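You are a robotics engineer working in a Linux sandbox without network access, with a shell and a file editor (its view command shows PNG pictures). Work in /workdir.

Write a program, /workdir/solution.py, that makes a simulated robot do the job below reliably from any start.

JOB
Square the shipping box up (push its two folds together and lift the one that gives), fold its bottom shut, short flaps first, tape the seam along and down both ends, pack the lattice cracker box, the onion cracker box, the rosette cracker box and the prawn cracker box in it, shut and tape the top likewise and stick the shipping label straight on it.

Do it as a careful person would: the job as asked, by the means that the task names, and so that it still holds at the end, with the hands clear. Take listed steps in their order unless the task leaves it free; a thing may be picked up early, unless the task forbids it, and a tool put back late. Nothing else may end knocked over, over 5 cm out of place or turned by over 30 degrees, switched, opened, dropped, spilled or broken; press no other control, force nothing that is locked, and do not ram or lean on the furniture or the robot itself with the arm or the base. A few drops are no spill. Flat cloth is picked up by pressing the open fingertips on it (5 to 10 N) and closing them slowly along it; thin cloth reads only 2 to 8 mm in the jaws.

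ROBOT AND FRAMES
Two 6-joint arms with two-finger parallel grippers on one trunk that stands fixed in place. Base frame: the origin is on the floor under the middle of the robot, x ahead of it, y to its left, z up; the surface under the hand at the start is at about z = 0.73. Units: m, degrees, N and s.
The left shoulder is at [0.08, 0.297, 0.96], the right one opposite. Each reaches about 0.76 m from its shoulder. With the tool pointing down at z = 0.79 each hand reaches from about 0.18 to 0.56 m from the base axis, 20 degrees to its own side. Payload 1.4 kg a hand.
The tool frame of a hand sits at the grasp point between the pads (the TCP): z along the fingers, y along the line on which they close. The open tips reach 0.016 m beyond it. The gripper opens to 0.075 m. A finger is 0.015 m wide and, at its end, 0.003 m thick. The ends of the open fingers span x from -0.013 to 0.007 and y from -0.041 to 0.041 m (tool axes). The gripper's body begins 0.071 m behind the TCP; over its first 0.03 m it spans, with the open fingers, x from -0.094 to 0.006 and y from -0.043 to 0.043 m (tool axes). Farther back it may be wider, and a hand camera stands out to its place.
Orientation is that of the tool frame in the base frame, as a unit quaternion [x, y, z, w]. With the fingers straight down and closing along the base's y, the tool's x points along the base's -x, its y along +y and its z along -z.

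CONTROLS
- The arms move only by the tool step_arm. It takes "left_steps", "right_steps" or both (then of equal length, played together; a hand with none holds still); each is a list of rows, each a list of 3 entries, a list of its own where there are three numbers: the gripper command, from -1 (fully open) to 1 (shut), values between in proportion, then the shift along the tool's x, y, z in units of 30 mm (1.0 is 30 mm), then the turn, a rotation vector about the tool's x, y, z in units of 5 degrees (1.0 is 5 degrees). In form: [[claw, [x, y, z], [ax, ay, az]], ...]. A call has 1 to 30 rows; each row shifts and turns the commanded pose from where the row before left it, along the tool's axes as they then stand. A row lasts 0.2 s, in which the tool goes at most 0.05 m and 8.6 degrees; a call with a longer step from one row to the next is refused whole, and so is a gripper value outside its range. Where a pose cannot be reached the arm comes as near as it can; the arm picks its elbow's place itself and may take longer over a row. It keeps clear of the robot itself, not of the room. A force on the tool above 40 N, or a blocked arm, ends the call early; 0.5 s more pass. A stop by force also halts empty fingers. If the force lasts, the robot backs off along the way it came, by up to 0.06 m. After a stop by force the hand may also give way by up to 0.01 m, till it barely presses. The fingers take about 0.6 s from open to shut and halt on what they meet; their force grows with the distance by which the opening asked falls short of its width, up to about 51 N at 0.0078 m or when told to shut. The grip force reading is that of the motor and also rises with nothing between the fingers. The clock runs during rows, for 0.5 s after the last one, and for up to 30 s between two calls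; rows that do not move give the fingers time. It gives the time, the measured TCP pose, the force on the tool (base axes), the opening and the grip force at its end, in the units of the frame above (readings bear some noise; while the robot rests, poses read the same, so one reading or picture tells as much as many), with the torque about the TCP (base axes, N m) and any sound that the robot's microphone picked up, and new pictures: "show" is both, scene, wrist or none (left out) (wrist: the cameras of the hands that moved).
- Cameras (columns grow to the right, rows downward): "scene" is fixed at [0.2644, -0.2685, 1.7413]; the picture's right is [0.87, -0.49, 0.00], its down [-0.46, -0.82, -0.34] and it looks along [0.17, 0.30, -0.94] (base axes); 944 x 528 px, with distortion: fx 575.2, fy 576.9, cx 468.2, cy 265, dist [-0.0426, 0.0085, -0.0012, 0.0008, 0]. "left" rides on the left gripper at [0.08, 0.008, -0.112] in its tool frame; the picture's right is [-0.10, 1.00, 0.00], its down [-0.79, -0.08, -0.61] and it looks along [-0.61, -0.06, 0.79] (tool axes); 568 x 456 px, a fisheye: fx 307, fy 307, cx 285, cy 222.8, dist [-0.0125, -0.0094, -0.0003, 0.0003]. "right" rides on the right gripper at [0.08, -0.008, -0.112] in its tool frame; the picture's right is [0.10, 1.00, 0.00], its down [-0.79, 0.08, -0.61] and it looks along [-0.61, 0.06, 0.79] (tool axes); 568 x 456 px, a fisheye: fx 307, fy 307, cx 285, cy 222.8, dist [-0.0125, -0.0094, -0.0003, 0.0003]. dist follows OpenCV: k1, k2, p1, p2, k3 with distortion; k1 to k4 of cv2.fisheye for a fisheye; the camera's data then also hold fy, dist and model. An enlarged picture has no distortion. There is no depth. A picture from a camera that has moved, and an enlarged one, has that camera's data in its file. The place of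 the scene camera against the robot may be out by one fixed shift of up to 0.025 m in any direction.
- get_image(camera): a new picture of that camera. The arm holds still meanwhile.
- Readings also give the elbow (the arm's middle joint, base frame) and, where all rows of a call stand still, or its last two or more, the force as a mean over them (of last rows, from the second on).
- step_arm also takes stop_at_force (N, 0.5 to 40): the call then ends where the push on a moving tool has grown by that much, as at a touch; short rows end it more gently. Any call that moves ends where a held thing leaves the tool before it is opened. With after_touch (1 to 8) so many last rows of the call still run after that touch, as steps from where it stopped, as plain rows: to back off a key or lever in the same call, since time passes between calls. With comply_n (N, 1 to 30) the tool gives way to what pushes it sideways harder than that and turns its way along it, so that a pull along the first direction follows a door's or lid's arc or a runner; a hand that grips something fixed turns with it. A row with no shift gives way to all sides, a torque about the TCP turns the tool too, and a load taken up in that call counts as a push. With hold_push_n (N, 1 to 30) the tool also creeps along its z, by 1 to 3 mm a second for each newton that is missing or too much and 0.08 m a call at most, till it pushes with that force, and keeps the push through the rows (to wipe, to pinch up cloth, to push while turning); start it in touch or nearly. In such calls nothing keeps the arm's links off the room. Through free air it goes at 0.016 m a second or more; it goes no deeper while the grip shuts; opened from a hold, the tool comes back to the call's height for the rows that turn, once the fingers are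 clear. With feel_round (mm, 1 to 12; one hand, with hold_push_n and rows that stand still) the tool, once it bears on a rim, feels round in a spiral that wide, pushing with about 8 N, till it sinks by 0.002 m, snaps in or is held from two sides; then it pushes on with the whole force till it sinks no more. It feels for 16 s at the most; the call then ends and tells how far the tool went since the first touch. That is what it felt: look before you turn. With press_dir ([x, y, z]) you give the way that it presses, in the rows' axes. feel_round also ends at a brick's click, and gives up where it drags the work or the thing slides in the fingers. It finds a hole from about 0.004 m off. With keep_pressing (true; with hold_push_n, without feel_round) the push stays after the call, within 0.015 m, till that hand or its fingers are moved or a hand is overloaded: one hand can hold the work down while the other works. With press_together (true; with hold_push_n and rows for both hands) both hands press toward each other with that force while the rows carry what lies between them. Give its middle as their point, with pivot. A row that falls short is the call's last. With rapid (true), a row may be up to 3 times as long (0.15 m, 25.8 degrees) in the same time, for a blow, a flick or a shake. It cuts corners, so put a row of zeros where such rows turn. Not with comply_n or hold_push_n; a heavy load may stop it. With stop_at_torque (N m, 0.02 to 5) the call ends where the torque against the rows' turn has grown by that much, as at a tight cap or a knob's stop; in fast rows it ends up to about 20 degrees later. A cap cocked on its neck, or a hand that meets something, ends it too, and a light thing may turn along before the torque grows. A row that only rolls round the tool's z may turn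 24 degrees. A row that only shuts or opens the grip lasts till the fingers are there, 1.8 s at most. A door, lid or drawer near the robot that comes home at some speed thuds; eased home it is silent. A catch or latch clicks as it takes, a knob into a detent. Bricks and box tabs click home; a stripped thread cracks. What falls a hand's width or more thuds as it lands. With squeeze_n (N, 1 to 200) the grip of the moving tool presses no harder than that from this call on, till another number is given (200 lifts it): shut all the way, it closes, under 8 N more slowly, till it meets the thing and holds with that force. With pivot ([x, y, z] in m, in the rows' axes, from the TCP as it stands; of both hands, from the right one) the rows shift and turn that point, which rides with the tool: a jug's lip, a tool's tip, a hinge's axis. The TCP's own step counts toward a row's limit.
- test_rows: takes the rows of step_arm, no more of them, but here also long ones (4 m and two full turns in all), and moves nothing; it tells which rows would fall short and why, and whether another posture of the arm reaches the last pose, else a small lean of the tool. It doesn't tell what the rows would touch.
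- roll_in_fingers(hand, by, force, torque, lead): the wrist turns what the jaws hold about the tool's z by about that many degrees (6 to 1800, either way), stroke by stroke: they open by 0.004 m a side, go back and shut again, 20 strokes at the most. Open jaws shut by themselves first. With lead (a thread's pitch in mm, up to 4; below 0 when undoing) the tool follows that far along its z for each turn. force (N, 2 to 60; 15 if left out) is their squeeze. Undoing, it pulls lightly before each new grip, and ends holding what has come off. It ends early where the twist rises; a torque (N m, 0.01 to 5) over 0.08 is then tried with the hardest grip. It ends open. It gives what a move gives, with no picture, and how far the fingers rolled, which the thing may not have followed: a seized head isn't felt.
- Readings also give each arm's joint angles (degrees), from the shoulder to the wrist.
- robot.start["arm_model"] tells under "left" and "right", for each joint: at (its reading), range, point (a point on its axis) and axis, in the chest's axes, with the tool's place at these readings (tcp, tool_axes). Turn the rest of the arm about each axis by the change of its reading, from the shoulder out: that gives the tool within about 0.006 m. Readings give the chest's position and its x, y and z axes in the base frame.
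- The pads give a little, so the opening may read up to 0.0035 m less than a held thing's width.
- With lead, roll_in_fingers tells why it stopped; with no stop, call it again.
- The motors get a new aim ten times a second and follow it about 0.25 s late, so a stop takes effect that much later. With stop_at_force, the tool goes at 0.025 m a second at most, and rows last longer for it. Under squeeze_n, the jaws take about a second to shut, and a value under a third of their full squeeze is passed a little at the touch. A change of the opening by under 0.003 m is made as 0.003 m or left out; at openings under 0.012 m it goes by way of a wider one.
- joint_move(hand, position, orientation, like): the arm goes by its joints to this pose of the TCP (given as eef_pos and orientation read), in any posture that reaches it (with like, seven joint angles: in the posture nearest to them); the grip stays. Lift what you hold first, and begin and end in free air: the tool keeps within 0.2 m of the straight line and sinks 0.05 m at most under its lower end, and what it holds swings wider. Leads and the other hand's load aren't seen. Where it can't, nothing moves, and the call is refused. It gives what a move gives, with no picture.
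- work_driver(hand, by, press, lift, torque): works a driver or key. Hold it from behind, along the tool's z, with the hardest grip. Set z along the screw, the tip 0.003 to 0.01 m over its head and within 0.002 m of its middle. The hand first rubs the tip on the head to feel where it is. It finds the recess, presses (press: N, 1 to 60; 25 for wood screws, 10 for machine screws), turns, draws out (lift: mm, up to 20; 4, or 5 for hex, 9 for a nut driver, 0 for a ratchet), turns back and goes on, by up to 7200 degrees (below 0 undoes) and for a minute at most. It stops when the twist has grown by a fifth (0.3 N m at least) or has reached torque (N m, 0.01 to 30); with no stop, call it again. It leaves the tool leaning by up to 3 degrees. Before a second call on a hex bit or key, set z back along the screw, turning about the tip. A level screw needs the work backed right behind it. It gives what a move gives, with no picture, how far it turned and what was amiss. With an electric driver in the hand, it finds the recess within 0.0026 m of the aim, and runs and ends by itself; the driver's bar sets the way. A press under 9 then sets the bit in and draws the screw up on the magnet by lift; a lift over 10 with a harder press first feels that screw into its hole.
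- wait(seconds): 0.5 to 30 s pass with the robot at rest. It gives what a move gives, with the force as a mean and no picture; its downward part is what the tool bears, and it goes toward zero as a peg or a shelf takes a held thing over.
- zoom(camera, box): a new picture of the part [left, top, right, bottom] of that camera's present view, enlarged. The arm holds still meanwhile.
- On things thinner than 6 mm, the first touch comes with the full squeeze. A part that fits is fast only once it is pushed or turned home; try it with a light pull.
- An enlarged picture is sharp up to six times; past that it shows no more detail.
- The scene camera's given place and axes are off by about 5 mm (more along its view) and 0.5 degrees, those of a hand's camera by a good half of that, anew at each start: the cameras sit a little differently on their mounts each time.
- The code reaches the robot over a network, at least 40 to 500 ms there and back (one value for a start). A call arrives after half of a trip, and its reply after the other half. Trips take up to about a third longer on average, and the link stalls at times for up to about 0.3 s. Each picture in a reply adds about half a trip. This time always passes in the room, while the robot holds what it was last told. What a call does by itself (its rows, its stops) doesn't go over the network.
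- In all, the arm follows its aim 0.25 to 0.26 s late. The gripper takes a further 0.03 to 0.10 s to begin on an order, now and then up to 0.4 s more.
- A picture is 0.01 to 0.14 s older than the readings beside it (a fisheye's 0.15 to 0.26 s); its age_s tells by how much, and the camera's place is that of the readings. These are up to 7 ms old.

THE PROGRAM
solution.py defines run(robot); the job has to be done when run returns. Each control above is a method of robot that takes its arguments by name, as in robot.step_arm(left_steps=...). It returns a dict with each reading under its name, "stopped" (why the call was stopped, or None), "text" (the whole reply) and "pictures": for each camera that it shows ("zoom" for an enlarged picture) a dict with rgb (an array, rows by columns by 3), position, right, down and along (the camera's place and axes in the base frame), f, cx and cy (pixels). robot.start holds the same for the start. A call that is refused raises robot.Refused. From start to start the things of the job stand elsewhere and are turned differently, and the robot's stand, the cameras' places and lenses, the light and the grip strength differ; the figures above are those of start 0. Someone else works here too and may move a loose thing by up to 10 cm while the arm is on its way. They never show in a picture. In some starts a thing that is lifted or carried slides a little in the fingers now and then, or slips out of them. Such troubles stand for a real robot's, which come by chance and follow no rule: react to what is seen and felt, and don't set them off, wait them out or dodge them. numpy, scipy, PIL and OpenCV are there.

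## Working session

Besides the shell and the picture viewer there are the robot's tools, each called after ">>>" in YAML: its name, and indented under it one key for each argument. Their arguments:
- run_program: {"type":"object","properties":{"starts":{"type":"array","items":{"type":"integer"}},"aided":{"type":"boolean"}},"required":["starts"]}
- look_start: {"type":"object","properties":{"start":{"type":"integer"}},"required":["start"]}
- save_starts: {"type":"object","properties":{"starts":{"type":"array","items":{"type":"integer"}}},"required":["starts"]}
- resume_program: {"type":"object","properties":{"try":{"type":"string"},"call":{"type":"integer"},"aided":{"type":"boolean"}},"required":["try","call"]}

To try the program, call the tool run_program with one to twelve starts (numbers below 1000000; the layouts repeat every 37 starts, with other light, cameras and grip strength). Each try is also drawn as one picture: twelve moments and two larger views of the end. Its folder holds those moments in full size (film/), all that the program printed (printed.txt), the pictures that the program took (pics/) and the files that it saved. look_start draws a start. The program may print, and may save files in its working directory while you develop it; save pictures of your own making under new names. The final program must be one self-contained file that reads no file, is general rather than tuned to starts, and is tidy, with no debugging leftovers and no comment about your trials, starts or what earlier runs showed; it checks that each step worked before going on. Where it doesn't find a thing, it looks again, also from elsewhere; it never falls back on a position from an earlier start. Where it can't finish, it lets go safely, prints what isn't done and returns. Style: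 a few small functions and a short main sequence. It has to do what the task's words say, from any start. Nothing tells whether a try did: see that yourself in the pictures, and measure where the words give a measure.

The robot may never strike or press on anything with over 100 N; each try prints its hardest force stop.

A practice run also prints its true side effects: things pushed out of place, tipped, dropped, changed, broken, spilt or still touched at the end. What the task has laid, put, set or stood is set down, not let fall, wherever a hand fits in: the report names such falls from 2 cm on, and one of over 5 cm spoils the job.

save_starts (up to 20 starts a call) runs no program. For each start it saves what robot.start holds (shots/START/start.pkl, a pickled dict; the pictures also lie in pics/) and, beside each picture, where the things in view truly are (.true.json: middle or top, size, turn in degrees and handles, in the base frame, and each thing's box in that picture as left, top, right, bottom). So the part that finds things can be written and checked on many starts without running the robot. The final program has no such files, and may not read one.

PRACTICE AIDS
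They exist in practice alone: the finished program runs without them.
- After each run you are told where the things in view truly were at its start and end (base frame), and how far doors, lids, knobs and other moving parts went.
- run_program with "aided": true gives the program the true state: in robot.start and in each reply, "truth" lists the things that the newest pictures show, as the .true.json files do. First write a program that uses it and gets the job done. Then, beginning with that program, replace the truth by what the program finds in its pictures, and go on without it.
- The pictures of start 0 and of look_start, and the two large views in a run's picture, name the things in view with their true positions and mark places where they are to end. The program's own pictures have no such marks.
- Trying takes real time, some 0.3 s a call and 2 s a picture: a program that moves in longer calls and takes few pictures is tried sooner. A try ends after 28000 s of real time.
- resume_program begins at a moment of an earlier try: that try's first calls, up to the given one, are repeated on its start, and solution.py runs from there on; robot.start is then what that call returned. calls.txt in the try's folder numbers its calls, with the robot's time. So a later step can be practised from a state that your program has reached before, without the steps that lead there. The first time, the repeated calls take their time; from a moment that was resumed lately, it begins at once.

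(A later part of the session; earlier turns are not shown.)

```bash
cd /workdir; ls src; wc -l src/*.py; cmp solution.py /tmp/final_B.py && echo same; cat src/f_box.py
```

```text
a_geometry.py
b_arms.py
c_vision.py
d_scene.py
e_poses.py
e_things.py
f_box.py
g_fold.py
h_tape.py
i_flip.py
j_pack.py
k_label.py
x_main.py
y_dev.py
z_main.py
   161 src/a_geometry.py
   317 src/b_arms.py
   359 src/c_vision.py
   250 src/d_scene.py
   118 src/e_poses.py
   282 src/e_things.py
   373 src/f_box.py
   203 src/g_fold.py
   124 src/h_tape.py
    64 src/i_flip.py
    68 src/j_pack.py
    77 src/k_label.py
    98 src/x_main.py
   168 src/y_dev.py
    29 src/z_main.py
  2691 total
same

# ---------------------------------------------------------------- the shipping box

FOOTPRINT = grid((-0.11, -0.04, 0.04, 0.11), (-0.08, 0, 0.08), [0])
LEFT, RIGHT, NEAR, FAR = range(4)
BOTTOM_UP, TOP_UP = (dict(upper=np.full(4, angle), lower=np.full(4, 90 - angle)) for angle in (90., 0.))
RESTS = (pose(UPRIGHT * Z), pose(0.844 * Z, spin(1, -90)), pose(0.814 * Z, spin(0, 90)))
FOLDS = [dict(upper=np.array(angles, float)) for angles in (
    (0, 0, 0, 0), (90, 0, 0, 0), (0, 90, 0, 0), (90, 90, 0, 50), (90, 45, 0, 15), (90, 90, 0, 0), (90, 90, 53, 53),
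    (90, 90, 0, 30), (90, 90, 45, 30), (90, 90, 90, 90))]


def skew(shear, wall):
    """From the middle of a sheared box to the frame that fits its near (-1) or far (1) wall."""
    return pose(0.081 * wall * (toward(shear) - Y))


def prised(shear):
    """From the frame of the flat box to that of the box that lies there opened a little."""
    return pose((-0.02, 0, 0)) @ LYING @ skew(2, -1) @ skew(shear, 1)


class Station:
    """Some work at the box: the height of its frame, the spot liked for it, the turns allowed and the hands' goals."""

    def __init__(self, scene, z, liked, turns, goals, outline=FOOTPRINT):
        self.scene, self.z, self.liked, self.turns, self.goals, self.outline = scene, z, liked, np.array(turns), goals, outline

    def rate(self, frames, but=(), least=-10):
        """Scores frames by their room and by how easy the goals are.

        A goal may hold several poses, of which the easiest counts, or several stages of those.
        """
        blocks, score = self.scene.blocks("box", *but), self.scene.room(frames, self.outline, ("box",) + but)
        for arm, goal in self.goals:
            good = score > least
            score[good] = np.minimum(score[good], arm.ease(frames[good, None, None], goal, blocks, 0.04, least=least).min(1).max(1))
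        return score

    def best(self, but=(), enough=14):
        """A frame at which the goals are easy, as near to the liked spot as may be, and its score."""
        spots = grid(np.arange(0.26, 0.6, 0.012), np.arange(-0.34, 0.12, 0.012), self.liked[2] + self.turns)
        costs, best = length((spots - self.liked) * [25, 25, 0.12]), (-np.inf, None, None)
        for part in np.array_split(costs.argsort(), 12):
            if enough - costs[part[0]] > best[0]:
                frames = level(spots[part], self.z)
                score = self.rate(frames, but, max(-15, best[0] + costs[part[0]]))
                best = max(best, *zip(np.minimum(score, enough) - costs[part], frames, score), key=lambda choice: choice[0])
        if best[2] < 5:
            frames = level(spot_of(best[1]) + grid(*[np.linspace(-1, 1, 7)] * 3) * [0.012, 0.012, 4.5], self.z)
            return max(zip(frames, self.rate(frames, but, best[2] - 1)), key=lambda choice: choice[1])
        return best[1:]

    def hindrances(self):
        """The fewest loose things that have to be moved for the work to be about as easy as without any."""
        ideal, best = self.best(LOOSE)
        names = LOOSE if self.best()[1] < min(7, best - 2) else ()
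        for name in sorted(names, key=lambda name: -length((self.scene.at[name] - ideal)[:3, 3])):
            others = tuple(other for other in names if other != name)
            names = others if self.best(others)[1] >= min(7, best - 2) else names
        return names


class Box:
    """The opened box: the frame of its middle, its shear, and the angles of its upper and lower flaps."""

    def __init__(self, scene, T, shear):
        self.scene, self.rig, self.T, self.shear = scene, scene.rig, T, shear
        self.upper, self.lower = np.zeros((2, 4))
        self.grip, self.taped, self.packed = None, False, []
        scene.box = self

    @property
    def empty(self):
        return self.lower.max() < 45

    @property
    def lying(self):
        return self.T[2, 2] < 0.7

    @property
    def closing(self):
        """Whether the work has got to the flaps that are on top."""
        return not self.lying and self.shear > 52 and (not self.taped or len(self.packed) == len(CRACKERS))

    def wall(self, wall):
        return self.T @ skew(self.shear, wall)

    def faces(self):
        return carton(self.shear, self.upper, self.lower)

    def blocks(self):
        return [(pose(middle, frame(np.cross(a, b), a)), np.array([length(a), length(b), 0.002]))
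                for middle, a, b in moved(self.T, self.faces())]

    def fit(self, views, lost, reach, shear, bend):
        """Fits the frame, the shear and the upper flaps to views; returns the share of the outline that shows.

        If the box is lost, it is sought first, turned by up to that angle.
        """
        if lost:
            spots = grid(*[np.arange(-0.14, 0.14, 0.013) * (1 + lost / 200)] * 2, range(-lost, lost + 1, 8)) + self.T[:3, 3] * [1, 1, 0]
            spot = next(search(views, model((moved(pose(R=self.T[:3, :3]), self.faces()), "card")), self.T[2, 3], spots, 1))
            self.T, reach = level(spot, self.T[2, 3]) @ pose(R=self.T[:3, :3]), 0.02
        near = self.wall(-1)
        fit = Fit(lambda x: moved(nudged(near, x[:6]) @ skew(x[6], 1), carton(x[6], x[7:], self.lower)), ["card"] * 12,
                  np.r_[np.zeros(6), self.shear, self.upper],
                  np.r_[[5 if lost else 1] * 2, 400 * reach, reach, reach, 0.011 if lost else 0.003, shear, np.broadcast_to(bend, 4)], views, reach)
        self.shear, self.upper = fit.x[6], fit.x[7:]
        self.T = nudged(near, fit.x[:6] * [0, 0, 1, 1, 1, 0]) @ skew(self.shear, 1)
        return fit.share

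    def lighting(self, views):
        """Scores the taped, empty box by whether it is dark inside or bright on its bottom, as its outline is the same either way up."""
        P = place(self.T, grid(np.linspace(-0.09, 0.09, 12), (-0.06, -0.04, 0.04, 0.06), [LID if self.empty else 0.131]))
        shades = [shade for view in views if place(inverse(self.T), view.T[:3, 3])[2] > 0.2 for shade in view.shades(P)]
        if len(shades) < 8 or self.packed or not self.taped:
            return 0
        return np.clip(np.median(shades) + 0.7, -0.3, 0.3) * (0.6 if self.empty else -0.6)

    def look(self, reach=0.015, shear=2, bend=5, or_else=(), unlikely=(), searches=(0, 40)):
        """Corrects what is known of the box from pictures, and returns how far it is from where it was.

        or_else and unlikely list other states that it may be in.
        """
        views, before, tried = self.scene.views(self.T[:3, 3]), self.T, []
        for lost in searches:
            for doubt, state in [(0, {})] + [(0.03, state) for state in or_else] + [(0.12, state) for state in unlikely]:
                box = copy.copy(self)
                vars(box).update(state)
                share = box.fit(views, lost, reach, shear, bend)
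                area = sum(view.covered(box.blocks(), "card", before[:3, 3]) for view in views)
                tried.append((share + 40 * area + box.lighting(views) - doubt - 0.04 * bool(lost), share, box))
            _, share, box = max(tried, key=lambda entry: entry[0])
            if share > (0.58 if not lost else 0.26 if self.grip else 0.45):
                vars(self).update(vars(box))
                return length(self.T[:3, 3] - before[:3, 3])
        raise Trouble("the box is not where it should be")

    def locate(self):
        """Finds the box anew, however it has come to lie, and how far its flaps are folded."""
        spots, states = [spot_of(self.T) + (0, 0, turn) for turn in (0, 180)], []
        if self.empty and not self.taped:
            plain = dict(upper=np.zeros(4))
            states += [dict(plain, T=level(spots[0], STANDING), shear=shear) for shear in (15, 42, 70, 90)]
            states += [dict(plain, T=level(spot, FLAT) @ prised(shear), shear=shear) for spot in spots for shear in (2, 25, 50, 80)]
        elif self.taped and not self.packed:
            states += [dict(BOTTOM_UP, T=level(spots[0], STANDING))]
            states += [dict(TOP_UP, T=level(spot, 0) @ rest) for spot in spots for rest in RESTS]
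        self.look(0.02, 8, 8, states + FOLDS[::3] * self.closing, searches=[88])
        if self.closing:
            self.look(0.015, 4, 12, FOLDS)
        if self.lying and self.shear < 12:
            self.T, self.shear = lengthwise(self.scene.views(self.T[:3, 3]), level(spot_of(self.T), FLAT)) @ LYING, 2

    def take(self, arm, wall, grip):
        """Grips the near or far upper flap; grip gives the hand's pose for its side and the flap's angle."""
        def goal():
            return self.wall(wall) @ grip(arm.side, self.upper[FAR if wall > 0 else NEAR])

        for _ in range(4):
            away = self.way_off(arm, goal())
            self.scene.transit(arm, shifted(goal(), away), 0.06 if self.shear > 55 else 0.04)
            if self.look() > 0.02:
                continue
            self.rig.settle({arm: shifted(goal(), 0.6 * away)}, tries=1)
            self.rig.settle({arm: goal()})
            self.rig.grip(arm, 0, 4, squeeze_n=200)
            if arm.width > 0.001:
                return self.hold(arm, wall)
            self.leave(arm)
        raise Trouble("the %s hand got no grip on the flap" % arm.name)

    def hold(self, arm, wall):
        self.grip = arm, wall, inverse(self.wall(wall)) @ arm.pose

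    def bend(self, grip, angle):
        """Turns the flap that is held to this angle."""
        arm, wall, _ = self.grip
        flap = FAR if wall > 0 else NEAR
        held = arm.pose @ inverse(grip(arm.side, self.upper[flap]))
        for stage in np.linspace(self.upper[flap], angle, max(2, int(abs(angle - self.upper[flap]) / 20 + 1.6)))[1:]:
            self.rig.settle({arm: grip(arm.side, stage)}, held)
            self.upper[flap] = stage
        self.hold(arm, wall)

    def leave(self, arm):
        self.grip = None if self.grip and self.grip[0] is arm else self.grip
        self.rig.grip(arm, 0.052, 2)
        self.rig.go({arm: shifted(arm.pose, self.way_off(arm, arm.pose))}, speed=0.02)

    def way_off(self, arm, T):
        """The shift that takes open fingers off a flap: back along them as far as the arm can, else out past its edge."""
        ways = np.array([(0.07, 0.035), (0.04, 0.05), (0.015, 0.06), (-0.005, 0.07)]) @ [-T[:3, 2], self.T[:3, 2]]
        return arm.easiest(pose(), shifted(T, ways), self.scene.blocks("box"))[0][:3, 3] - T[:3, 3]

    def carry(self, goal, lift):
        """Takes the box by the flap that is held to a new frame, with its lowest edge lift above the table."""
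        arm, wall, grip = self.grip
        grip, faces = skew(self.shear, wall) @ grip, self.faces()
        corners = (grid([1], (-1, 1), (-1, 1)) @ faces).reshape(-1, 3)
        way = [blend(self.T, goal, share) for share in np.linspace(0, 1, 7)]
        way = [raised(B, TABLE + lift - place(B, corners)[:, 2].min()) for B in way]
        arm.carry(None, 1.2, inverse(grip)[:3, 3])
        for stage in (way[:3], way[3:5], way[5:]):
            self.rig.go({arm: [B @ grip for B in stage]}, learn=0.6, speed=0.015, turn=5)
        arm.carry(None)
        self.rig.settle({arm: goal @ grip}, learn=0.6)
        check(arm.width > 0.001, "the box slipped out of the %s hand" % arm.name)
        self.T = goal


def next_slide(scene, F, goal, outline, points):
    """The best stage on the way from frame F to the goal, and the points at which the hands press for that."""
    rig, blocks = scene.rig, scene.blocks("box")
    way = spot_of(goal) - spot_of(F)
    way[2] = wrapped(way[2])
    steps = np.vstack([way, grid(*[np.arange(-0.12, 0.13, 0.02)] * 2, range(-36, 37, 9))])
    frames = level(spot_of(F) + steps * np.linspace(0, 1, 7)[:, None, None], F[2, 3])
    room, frames = scene.room(frames, outline, ("box", "trunk") if scene.box.lying else ("box",)), frames[::2]
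    fine = (room.min(0) > min(2, room[0, 0] - 3)) & (np.abs(steps) < (0.15, 0.15, 46)).all(1)
    for i in np.argsort(length((steps - way) * [1, 1, 0.003]) + ~fine)[:200]:
        P = place(frames[:, i], points)
        easy = [np.minimum(arm.ease(pose(), pressing(arm, P), blocks, 0.02).min(0), 10) for arm in rig.arms]
        score = np.minimum(easy[0][:, None], easy[1]) * ((P[:, :, None, 1] - P[:, None, :, 1]).min(0) > 0.115)
        if score.max() > 4:
            pair = np.unravel_index((score + 15 * length(points[:, None] - points) * (score > 4)).argmax(), score.shape)
            return frames[1:, i], dict(zip(rig.arms, points[list(pair)]))
    raise Trouble("the box cannot be slid to where it is needed")


def slide(box, station, points, lying=pose()):
    """Slides the flat or the closed box, under two pressing hands, to where the work at it is easy."""
    scene, rig = box.scene, box.rig
    goal, best = station.best(enough=12)

    def hands(F, z=0., force=0.):
        return {arm: (raised(pressing(arm, place(F, point)), z), -force * Z) for arm, point in chosen.items()}

    for _ in range(7):
        F = box.T @ inverse(lying)
        if station.rate(F[None])[0] > min(7, best - 3) or apart(F, goal) < 0.018:
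            return
        frames, chosen = next_slide(scene, F, goal, station.outline, points)
        for arm, (T, _) in hands(F, 0.015).items():
            scene.transit(arm, backed(T, 0.03), 0.02)
        if box.look(0.015, 0.1, 0.1) > 0.02:
            continue
        rig.go(hands(box.T @ inverse(lying), 0.015), speed=0.015)
        rig.go(hands(box.T @ inverse(lying), 0, 5), learn=0.6, touching=rig.arms, speed=0.007)
        for F in frames:
            rig.go(hands(F, 0, 5), learn=0.6, touching=rig.arms, speed=0.01)
        box.T = F @ lying
        for _ in range(4):
            box.look(0.025, 0.1, 0.1)
            lack = difference(frames[-1] @ lying, box.T)
            if apart(frames[-1] @ lying, box.T) < 0.01 or length(lack[3:]) > 0.05:
                break
            F = nudged(F, lack)
            rig.go(hands(F, 0, 5), learn=0.3, touching=rig.arms, speed=0.007)
            box.T = nudged(box.T, lack / 2)
        rig.go({arm: [arm.pose, backed(arm.pose, 0.06)] for arm in rig.arms}, speed=0.015)
        box.look(0.02, 0.1, 0.1)


# ---------------------------------------------------------------- squaring up

FLAT_OUTLINE = grid(np.linspace(-0.19, 0.19, 13), np.linspace(-0.13, 0.13, 9), [0])


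def opening_station(box):
    (left, right), (x, y, heading) = box.rig.arms, spot_of(box.T)
    goals = [(left, (at_fold(1, 0.214), 12 * X - 16 * Z)), (right, at_fold(-1, 0.22)), (right, (at_fold(-1, 0.19), -18 * X)),
             (right, shifted(at_fold(-1, 0.06), 0.16 * Z)), (left, prised(25) @ skew(25, 1) @ SCOOP)]
    return Station(box.scene, FLAT, (x, y, np.clip(wrapped(heading + 90), -20, 15) - 90), range(-42, 43, 6), goals, FLAT_OUTLINE)


def prise(box, first):
    """Pushes the flat box's two folds together and lifts the right one, so that the box stays a little open.

    The right fingertips try heights about the first: too low, the fold does not give; too high, they ride over it.
    """
    scene, rig, (left, right) = box.scene, box.rig, box.rig.arms
    F = box.T @ inverse(LYING)
    pin, pusher = (arm.easiest(F, at_fold(arm.side, 0.217), scene.blocks("box"), 0)[0] for arm in rig.arms)
    scene.transit(left, F @ raised(pin, 0.05), 0)
    scene.transit(right, F @ raised(pusher, 0.05), 0)
    if box.look(0.015, 0.1, 0.1) > 0.02:
        return
    F = box.T @ inverse(LYING)
    rig.settle({left: raised(pin, 0.02), right: raised(pusher, 0.02)}, F)
    rig.go({left: raised(pin, -0.014), right: raised(pusher, -0.014)}, F, speed=0.005)
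    pin, pusher = (pose((inverse(F) @ arm.pose)[:3, 3], T[:3, :3]) for arm, T in ((left, pin), (right, pusher)))

    def push(stages):
        """Stages are the force and the height of the right hand; returns how far that is from where it landed."""
        rig.go({left: [(pin, (2 + 0.4 * force) * X - (6 + 0.4 * force) * Z) for force, _ in stages],
                right: [(shifted(pusher, (x + 0.016 * (force == 0), 0, z)), -force * X) for force, z in stages]}, F, speed=0.01)
        return (inverse(F) @ right.pose - pusher)[[0, 2], 3]

    rig.go({left: [(pin, -6 * Z), (pin, 3 * X - 6 * Z)], right: [raised(pusher, 0.008), shifted(pusher, (-0.075, 0, 0.006))]}, F, speed=0.012)
    x, bias = (inverse(F) @ right.pose - pusher)[[0, 2], 3] - [0, 0.006]
    for height in np.maximum(first + np.array([0, 0.002, -0.002, -0.004, 0.001]), 0.001):
        for _ in range(4):
            reached, z = push([(0, height - bias), (4, height - bias)])
            bias += z - height
            if abs(z - height) < 0.001:
                break
        x = reached
        if x - push([(10, height), (12, height + 0.025), (26, height + 0.03), (24, height + 0.07)])[0] > 0.015:
            arc = [shifted(pusher, (x - 0.162, 0, 0) + 0.162 * toward(angle)[[0, 2, 1]]) for angle in (55, 80, 60, 45, 28)]
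            rig.go({left: (pin, 4 * X - 6 * Z), right: [(T, -4 * X) for T in arc[:2]] + arc[2:]}, F, speed=0.015)
            break
        push([(12, height), (0, height)])
    rig.go({left: [pin, shifted(pin, (-0.02, 0, 0.1))], right: shifted(inverse(F) @ right.pose, (0.03, 0, 0.05))}, F, speed=0.015)
    box.look(0.02, 6, 2, [dict(T=F @ prised(25), shear=25)])


def unfold(box):
    for height in (0.008, 0.0055, 0.003, 0.007, 0.0045):
        slide(box, opening_station(box), grid((-0.15, -0.08, 0.08, 0.15), (-0.08, 0, 0.08), [0.004]), LYING)
        prise(box, height)
        if box.shear > 12:
            return
        box.shear, box.upper, box.T = 2, np.zeros(4), level(spot_of(box.T), FLAT) @ LYING
    raise Trouble("the flat box would not open")


def standing_station(box, grip=LIFTING_GRIPS[0]):
    left = box.rig.left
    goals = [(left, raised(skew(42, 1) @ grip, z)) for z in (0, 0.05)] + [(left, skew(42, -1) @ near_grip(42)(1))]
    return Station(box.scene, STANDING, (0.44, -0.08, -70), range(-30, 61, 10), goals, FOOTPRINT @ [X, toward(42), Z])


def stand_up(box):
    """Takes the lying box by the flap on top and stands it on its top flaps."""
    scene, rig, left = box.scene, box.rig, box.rig.left
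    choice = np.minimum(left.ease(box.wall(1), SCOOP, scene.blocks("box")).min(0), 15).argmax()
    grip, scoop = LIFTING_GRIPS[choice], SCOOP[:, choice]
    goal = standing_station(box, grip).best()[0]
    scene.watch(rig.right, min(goal, box.T, key=lambda T: T[1, 3]))
    for _ in range(3):
        scene.transit(left, raised(box.wall(1) @ scoop[0], 0.05), 0.064)
        if box.look(0.015, 4, 2) < 0.02:
            break
    for T in scoop[:2]:
        rig.settle({left: T}, box.wall(1))
    left.jaws = 0
    rig.go({left: scoop[2]}, box.wall(1), hold=5, squeeze_n=6)
    rig.go({left: scoop[3]}, box.wall(1), speed=0.012)
    rig.grip(left, 0, squeeze_n=200)
    check(left.width > 0.001, "the left hand got no grip on the flap")
    box.shear, box.grip = 42, (left, 1, grip)
    box.T = left.pose @ inverse(skew(42, 1) @ grip)
    box.carry(goal, 0.03)
    box.leave(left)
    box.look(0.02, 10)


def square(box):
    """Bends the walls' creases past square, so that they spring back by little."""
    rig, (left, right), B = box.rig, box.rig.arms, box.wall(-1)
    held, start = inverse(B) @ left.pose, shifted(on_right_wall(box.shear), 0.05 * X)
    lifted = [raised(on_right_wall(shear), 0.025) for shear in (60, 85, 100, 114, 95, 75, 60)]
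    box.scene.transit(right, B @ raised(start, 0.025), 0)
    rig.settle({left: raised(held, 0.025)}, B)
    rig.go({right: lifted[:3]}, B, speed=0.015)
    rig.settle({left: raised(held, 0.025), right: lifted[3]}, B)
    rig.go({left: raised(held, 0.025), right: lifted[4:]}, B, speed=0.015)
    rig.settle({left: raised(held, -0.003), right: shifted(lifted[-1], 0.03 * X)}, B)
    box.shear, box.T = 68, B @ skew(68, 1)
    box.look(0.015, 8)
    check(box.shear > 52, "the box did not stay square")
```

```bash
cd /workdir; cat src/i_flip.py; cat src/x_main.py; cat /tmp/s15.py
```

```text
# ---------------------------------------------------------------- turning over

TURNED = pose((-0.024, 0, UPRIGHT - STANDING))
ON_END = pose((-0.03, 0, -0.017), spin(1, -90))


def turning_station(box):
    goals = [(arm, shifted(clamps(arm.side)[[0, 3, 7]], gap * arm.side * Y)) for arm in box.rig.arms for gap in (-0.015, 0.03)]
    return Station(box.scene, STANDING, (0.42, -0.12, -15), range(-18, 19, 6), goals, grid((-0.17, 0, 0.15), (-0.08, 0, 0.08), [0]))


def roll_over(box):
    """Lifts the box between two fingertips, rolls it over its right end and sets it down on its bottom."""
    scene, rig = box.scene, box.rig
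    slide(box, turning_station(box), LID_POINTS)
    ways = {}
    for arm in rig.arms:
        T = clamps(arm.side)
        score = [arm.ease(box.T, goal, scene.blocks("box"), 0, TABLE) for goal in ((T, -9 * arm.side * Y), shifted(T[[0, -1]], 0.03 * arm.side * Y))]
        ways[arm] = T[:, np.vstack(score).min(0).argmax()]

    def hands(stage, gap=0., force=0.):
        return {arm: (shifted(way[stage], gap * arm.side * Y), -force * arm.side * Y) for arm, way in ways.items()}

    for _ in range(3):
        for arm, (T, _) in hands(0, 0.035).items():
            scene.transit(arm, box.T @ T, 0)
        if box.look(0.015, 1, 1) < 0.02:
            break
    rig.settle(hands(0, 0.015), box.T)
    rig.go(hands(0, 0, 3), box.T, 0.6, touching=rig.arms, speed=0.008)
    for stage in range(8):
        rig.go(hands(stage, 0, 9), box.T, 0.6, touching=rig.arms, speed=0.012, turn=5)
        if length(rig.left.pose[:3, 3] - rig.right.pose[:3, 3]) < 0.17:
            break
    rig.go(hands(stage), box.T, speed=0.01)
    rig.go(hands(stage, 0.035), box.T, speed=0.015)
    others = [dict(BOTTOM_UP, T=box.T), dict(T=box.T @ ON_END)]
    others += [dict(T=level(spot_of(box.T) + (0, 0, turn), 0) @ RESTS[2]) for turn in (0, 180)]
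    vars(box).update(TOP_UP, T=box.T @ TURNED)
    for arm in rig.arms:
        scene.watch(arm, box.T)
    box.look(0.03, 1, 2, others)


def turn_over(box):
    """Ends with the box carried by a flap, which also rights it if it lies, to where it is packed."""
    if box.empty:
        roll_over(box)
    check(not box.empty, "the box did not turn over")
    goal, blocks = packing_station(box).best()[0], box.scene.blocks("box")

    def ease(plan):
        T, arm, wall = plan
        return min(12, *arm.ease(np.array([blend(T, goal, share) for share in (0, 0.5, 1)]), flap_grip(arm.side, 0, wall), blocks))

    box.T, arm, wall = max(itertools.product([box.T @ HALF_TURN] * (not box.packed) + [box.T], box.rig.arms, (-1, 1)), key=ease)
    box.take(arm, wall, lambda side, angle: flap_grip(side, angle, wall))
    box.carry(goal, 0.03 if box.lying else 0.006)
    box.leave(arm)
    box.scene.watch(box.rig.right, goal)
    box.look(0.02, 1)


# ---------------------------------------------------------------- the job

def make_room(box):
    """Moves the things that are in the way of the work, or that the left hand cannot reach."""
    scene, rig = box.scene, box.rig
    stations = [opening_station(box), standing_station(box), turning_station(box), packing_station(box)]
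    stations += [short_flap_station(box, arm) for arm in rig.arms] + [taping_station(box, z) for z in (STANDING, UPRIGHT)]
    reserved = [(stations[0].best(LOOSE)[0], np.array([0.26, 0.14, 1]))]

    def clear(name):
        return clear_away(scene, name, when_packing(box), reserved, 0)

    for _ in range(4):
        if readiness(scene, "gun")[1] < 3:
            clear_away(scene, "gun")
    for station in stations:
        for name in station.hindrances():
            clear(name)
    for _ in range(5):
        names = sorted(stranded(when_packing(box, ())), key=lambda name: -handiness(scene, name, rig.arms))
        nearest = min(CRACKERS, key=lambda name: scene.at[name][0, 3])
        if not (names and any(clear(name) for name in names + [nearest])):
            break


def tidy_up(box):
    """Puts the gun back, as near to where it lay as there is room."""
    scene, home = box.scene, box.scene.home["gun"]

    def nearness(frames):
        return -100 * length(place(frames, GUN_OUTLINE) - place(home, GUN_OUTLINE)).mean(-1)

    scene.park(box.rig.left)
    fetch_gun(scene)
    frames = level(spot_of(home) + GUN_STEPS, home[2, 3])
    frames = frames[scene.room(frames, GUN_OUTLINE[3:], ("gun",), 0) > 2]
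    frames = frames[handle_reach(scene, frames) > 3]
    frames = frames[np.argsort(-nearness(frames))[:20]]
    for _ in range(3):
        if len(frames) and nearness(scene.at["gun"]) < nearness(frames[0]) - 2.5:
            move(scene, "gun", frames, nearness(frames))
    scene.park(box.rig.right)


def recover(box):
    """Frees both hands, looks at the box and at what has been dropped, and fetches the gun back."""
    scene, rig = box.scene, box.rig
    for arm in rig.arms:
        if arm.holds:
            rig.go({arm: [arm.pose, raised(arm.pose, 0.05)]}, speed=0.015)
        else:
            box.leave(arm)
    for arm in rig.arms:
        if arm.holds in LOOSE:
            put(scene, arm, arm.holds, scene.aside[arm.holds])
        scene.watch(arm, box.T, None if arm.holds else OPEN)
    box.locate()
    for name in LOOSE:
        if name not in scene.at and name not in box.packed:
            scene.seek(name)
    fetch_gun(scene)


CLOSING = (fold_short_flaps, fold_long_flaps, tape_seam)
STEPS = (make_room, unfold, stand_up, *CLOSING, turn_over, pack, *CLOSING, take_label, stick_label, tidy_up, check_label)


def due(box, number):
    """The number of the step to go on with, by the look of the box, after this one has failed."""
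    if STEPS[number] not in (unfold, stand_up, *CLOSING):
        return number - (STEPS[number] is pack)
    if box.lying:
        return STEPS.index(unfold if box.shear < 12 else stand_up)
    first = STEPS.index(fold_short_flaps, 0 if box.empty else STEPS.index(pack))
    return first + int(box.upper[[LEFT, RIGHT]].min() > 78 and box.shear > 75)


def work(box, number=0):
    """Does the steps from this one on, and returns those that are left undone."""
    setbacks = 0
    while number < len(STEPS) and setbacks < 8:
        if succeeds(STEPS[number], box):
            number += 1
        elif any(succeeds(recover, box) for _ in range(3)):
            number, setbacks = due(box, number), setbacks + 1
        else:
            break
    return STEPS[number:]


def run(robot):
    scene, undone = Scene(Rig(robot)), STEPS
    if any(succeeds(Scene.survey, scene) for _ in range(2)):
        undone = work(Box(scene, scene.at.pop("flat") @ LYING, 2))
    if undone:
        print("Not done:", ", ".join(step.__name__.replace("_", " ") for step in undone))
exec(open('/tmp/s14.py').read().split("if __name__")[0])
def drag_gun(scene):
    direct=handiness(scene,'gun',[scene.rig.right])
    if direct>=1 or thickness(scene,'gun')>0.03: return False
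    way,grip,ease=next_drag(scene); print(' DRAG direct %.0f ease %.0f'%(direct,ease),spot_of(way[-1]),'grip',grip[:3,2],'room %.0f'%scene.room(way,GUN_OUTLINE[3:]*[1,-1 if toppled(scene,'gun') else 1,1],('gun',),-0.01).min(),end='')
    if ease<=max(direct,-12): return False
    scene.at['gun']=way[-1]; return True
F=[THINGS['gun']]+FALLEN['gun']
if __name__=='__main__':
  for d,spot in (('148_303',(0.642,-0.446,149)),('148_307',(0.8,-0.455,121))):
    s=load(d,60); s.park=lambda a:0
    for k in range(4):
        s.form['gun']=F[k]; s.at['gun']=level(spot,F[k][1]); vars(s).pop('g',None); t=time.time(); print(d,k,end='')
        for _ in range(3):
            if not clear_away(s,'gun') or hasattr(s,'g'): break
        print(' %.0fs'%(time.time()-t))
```

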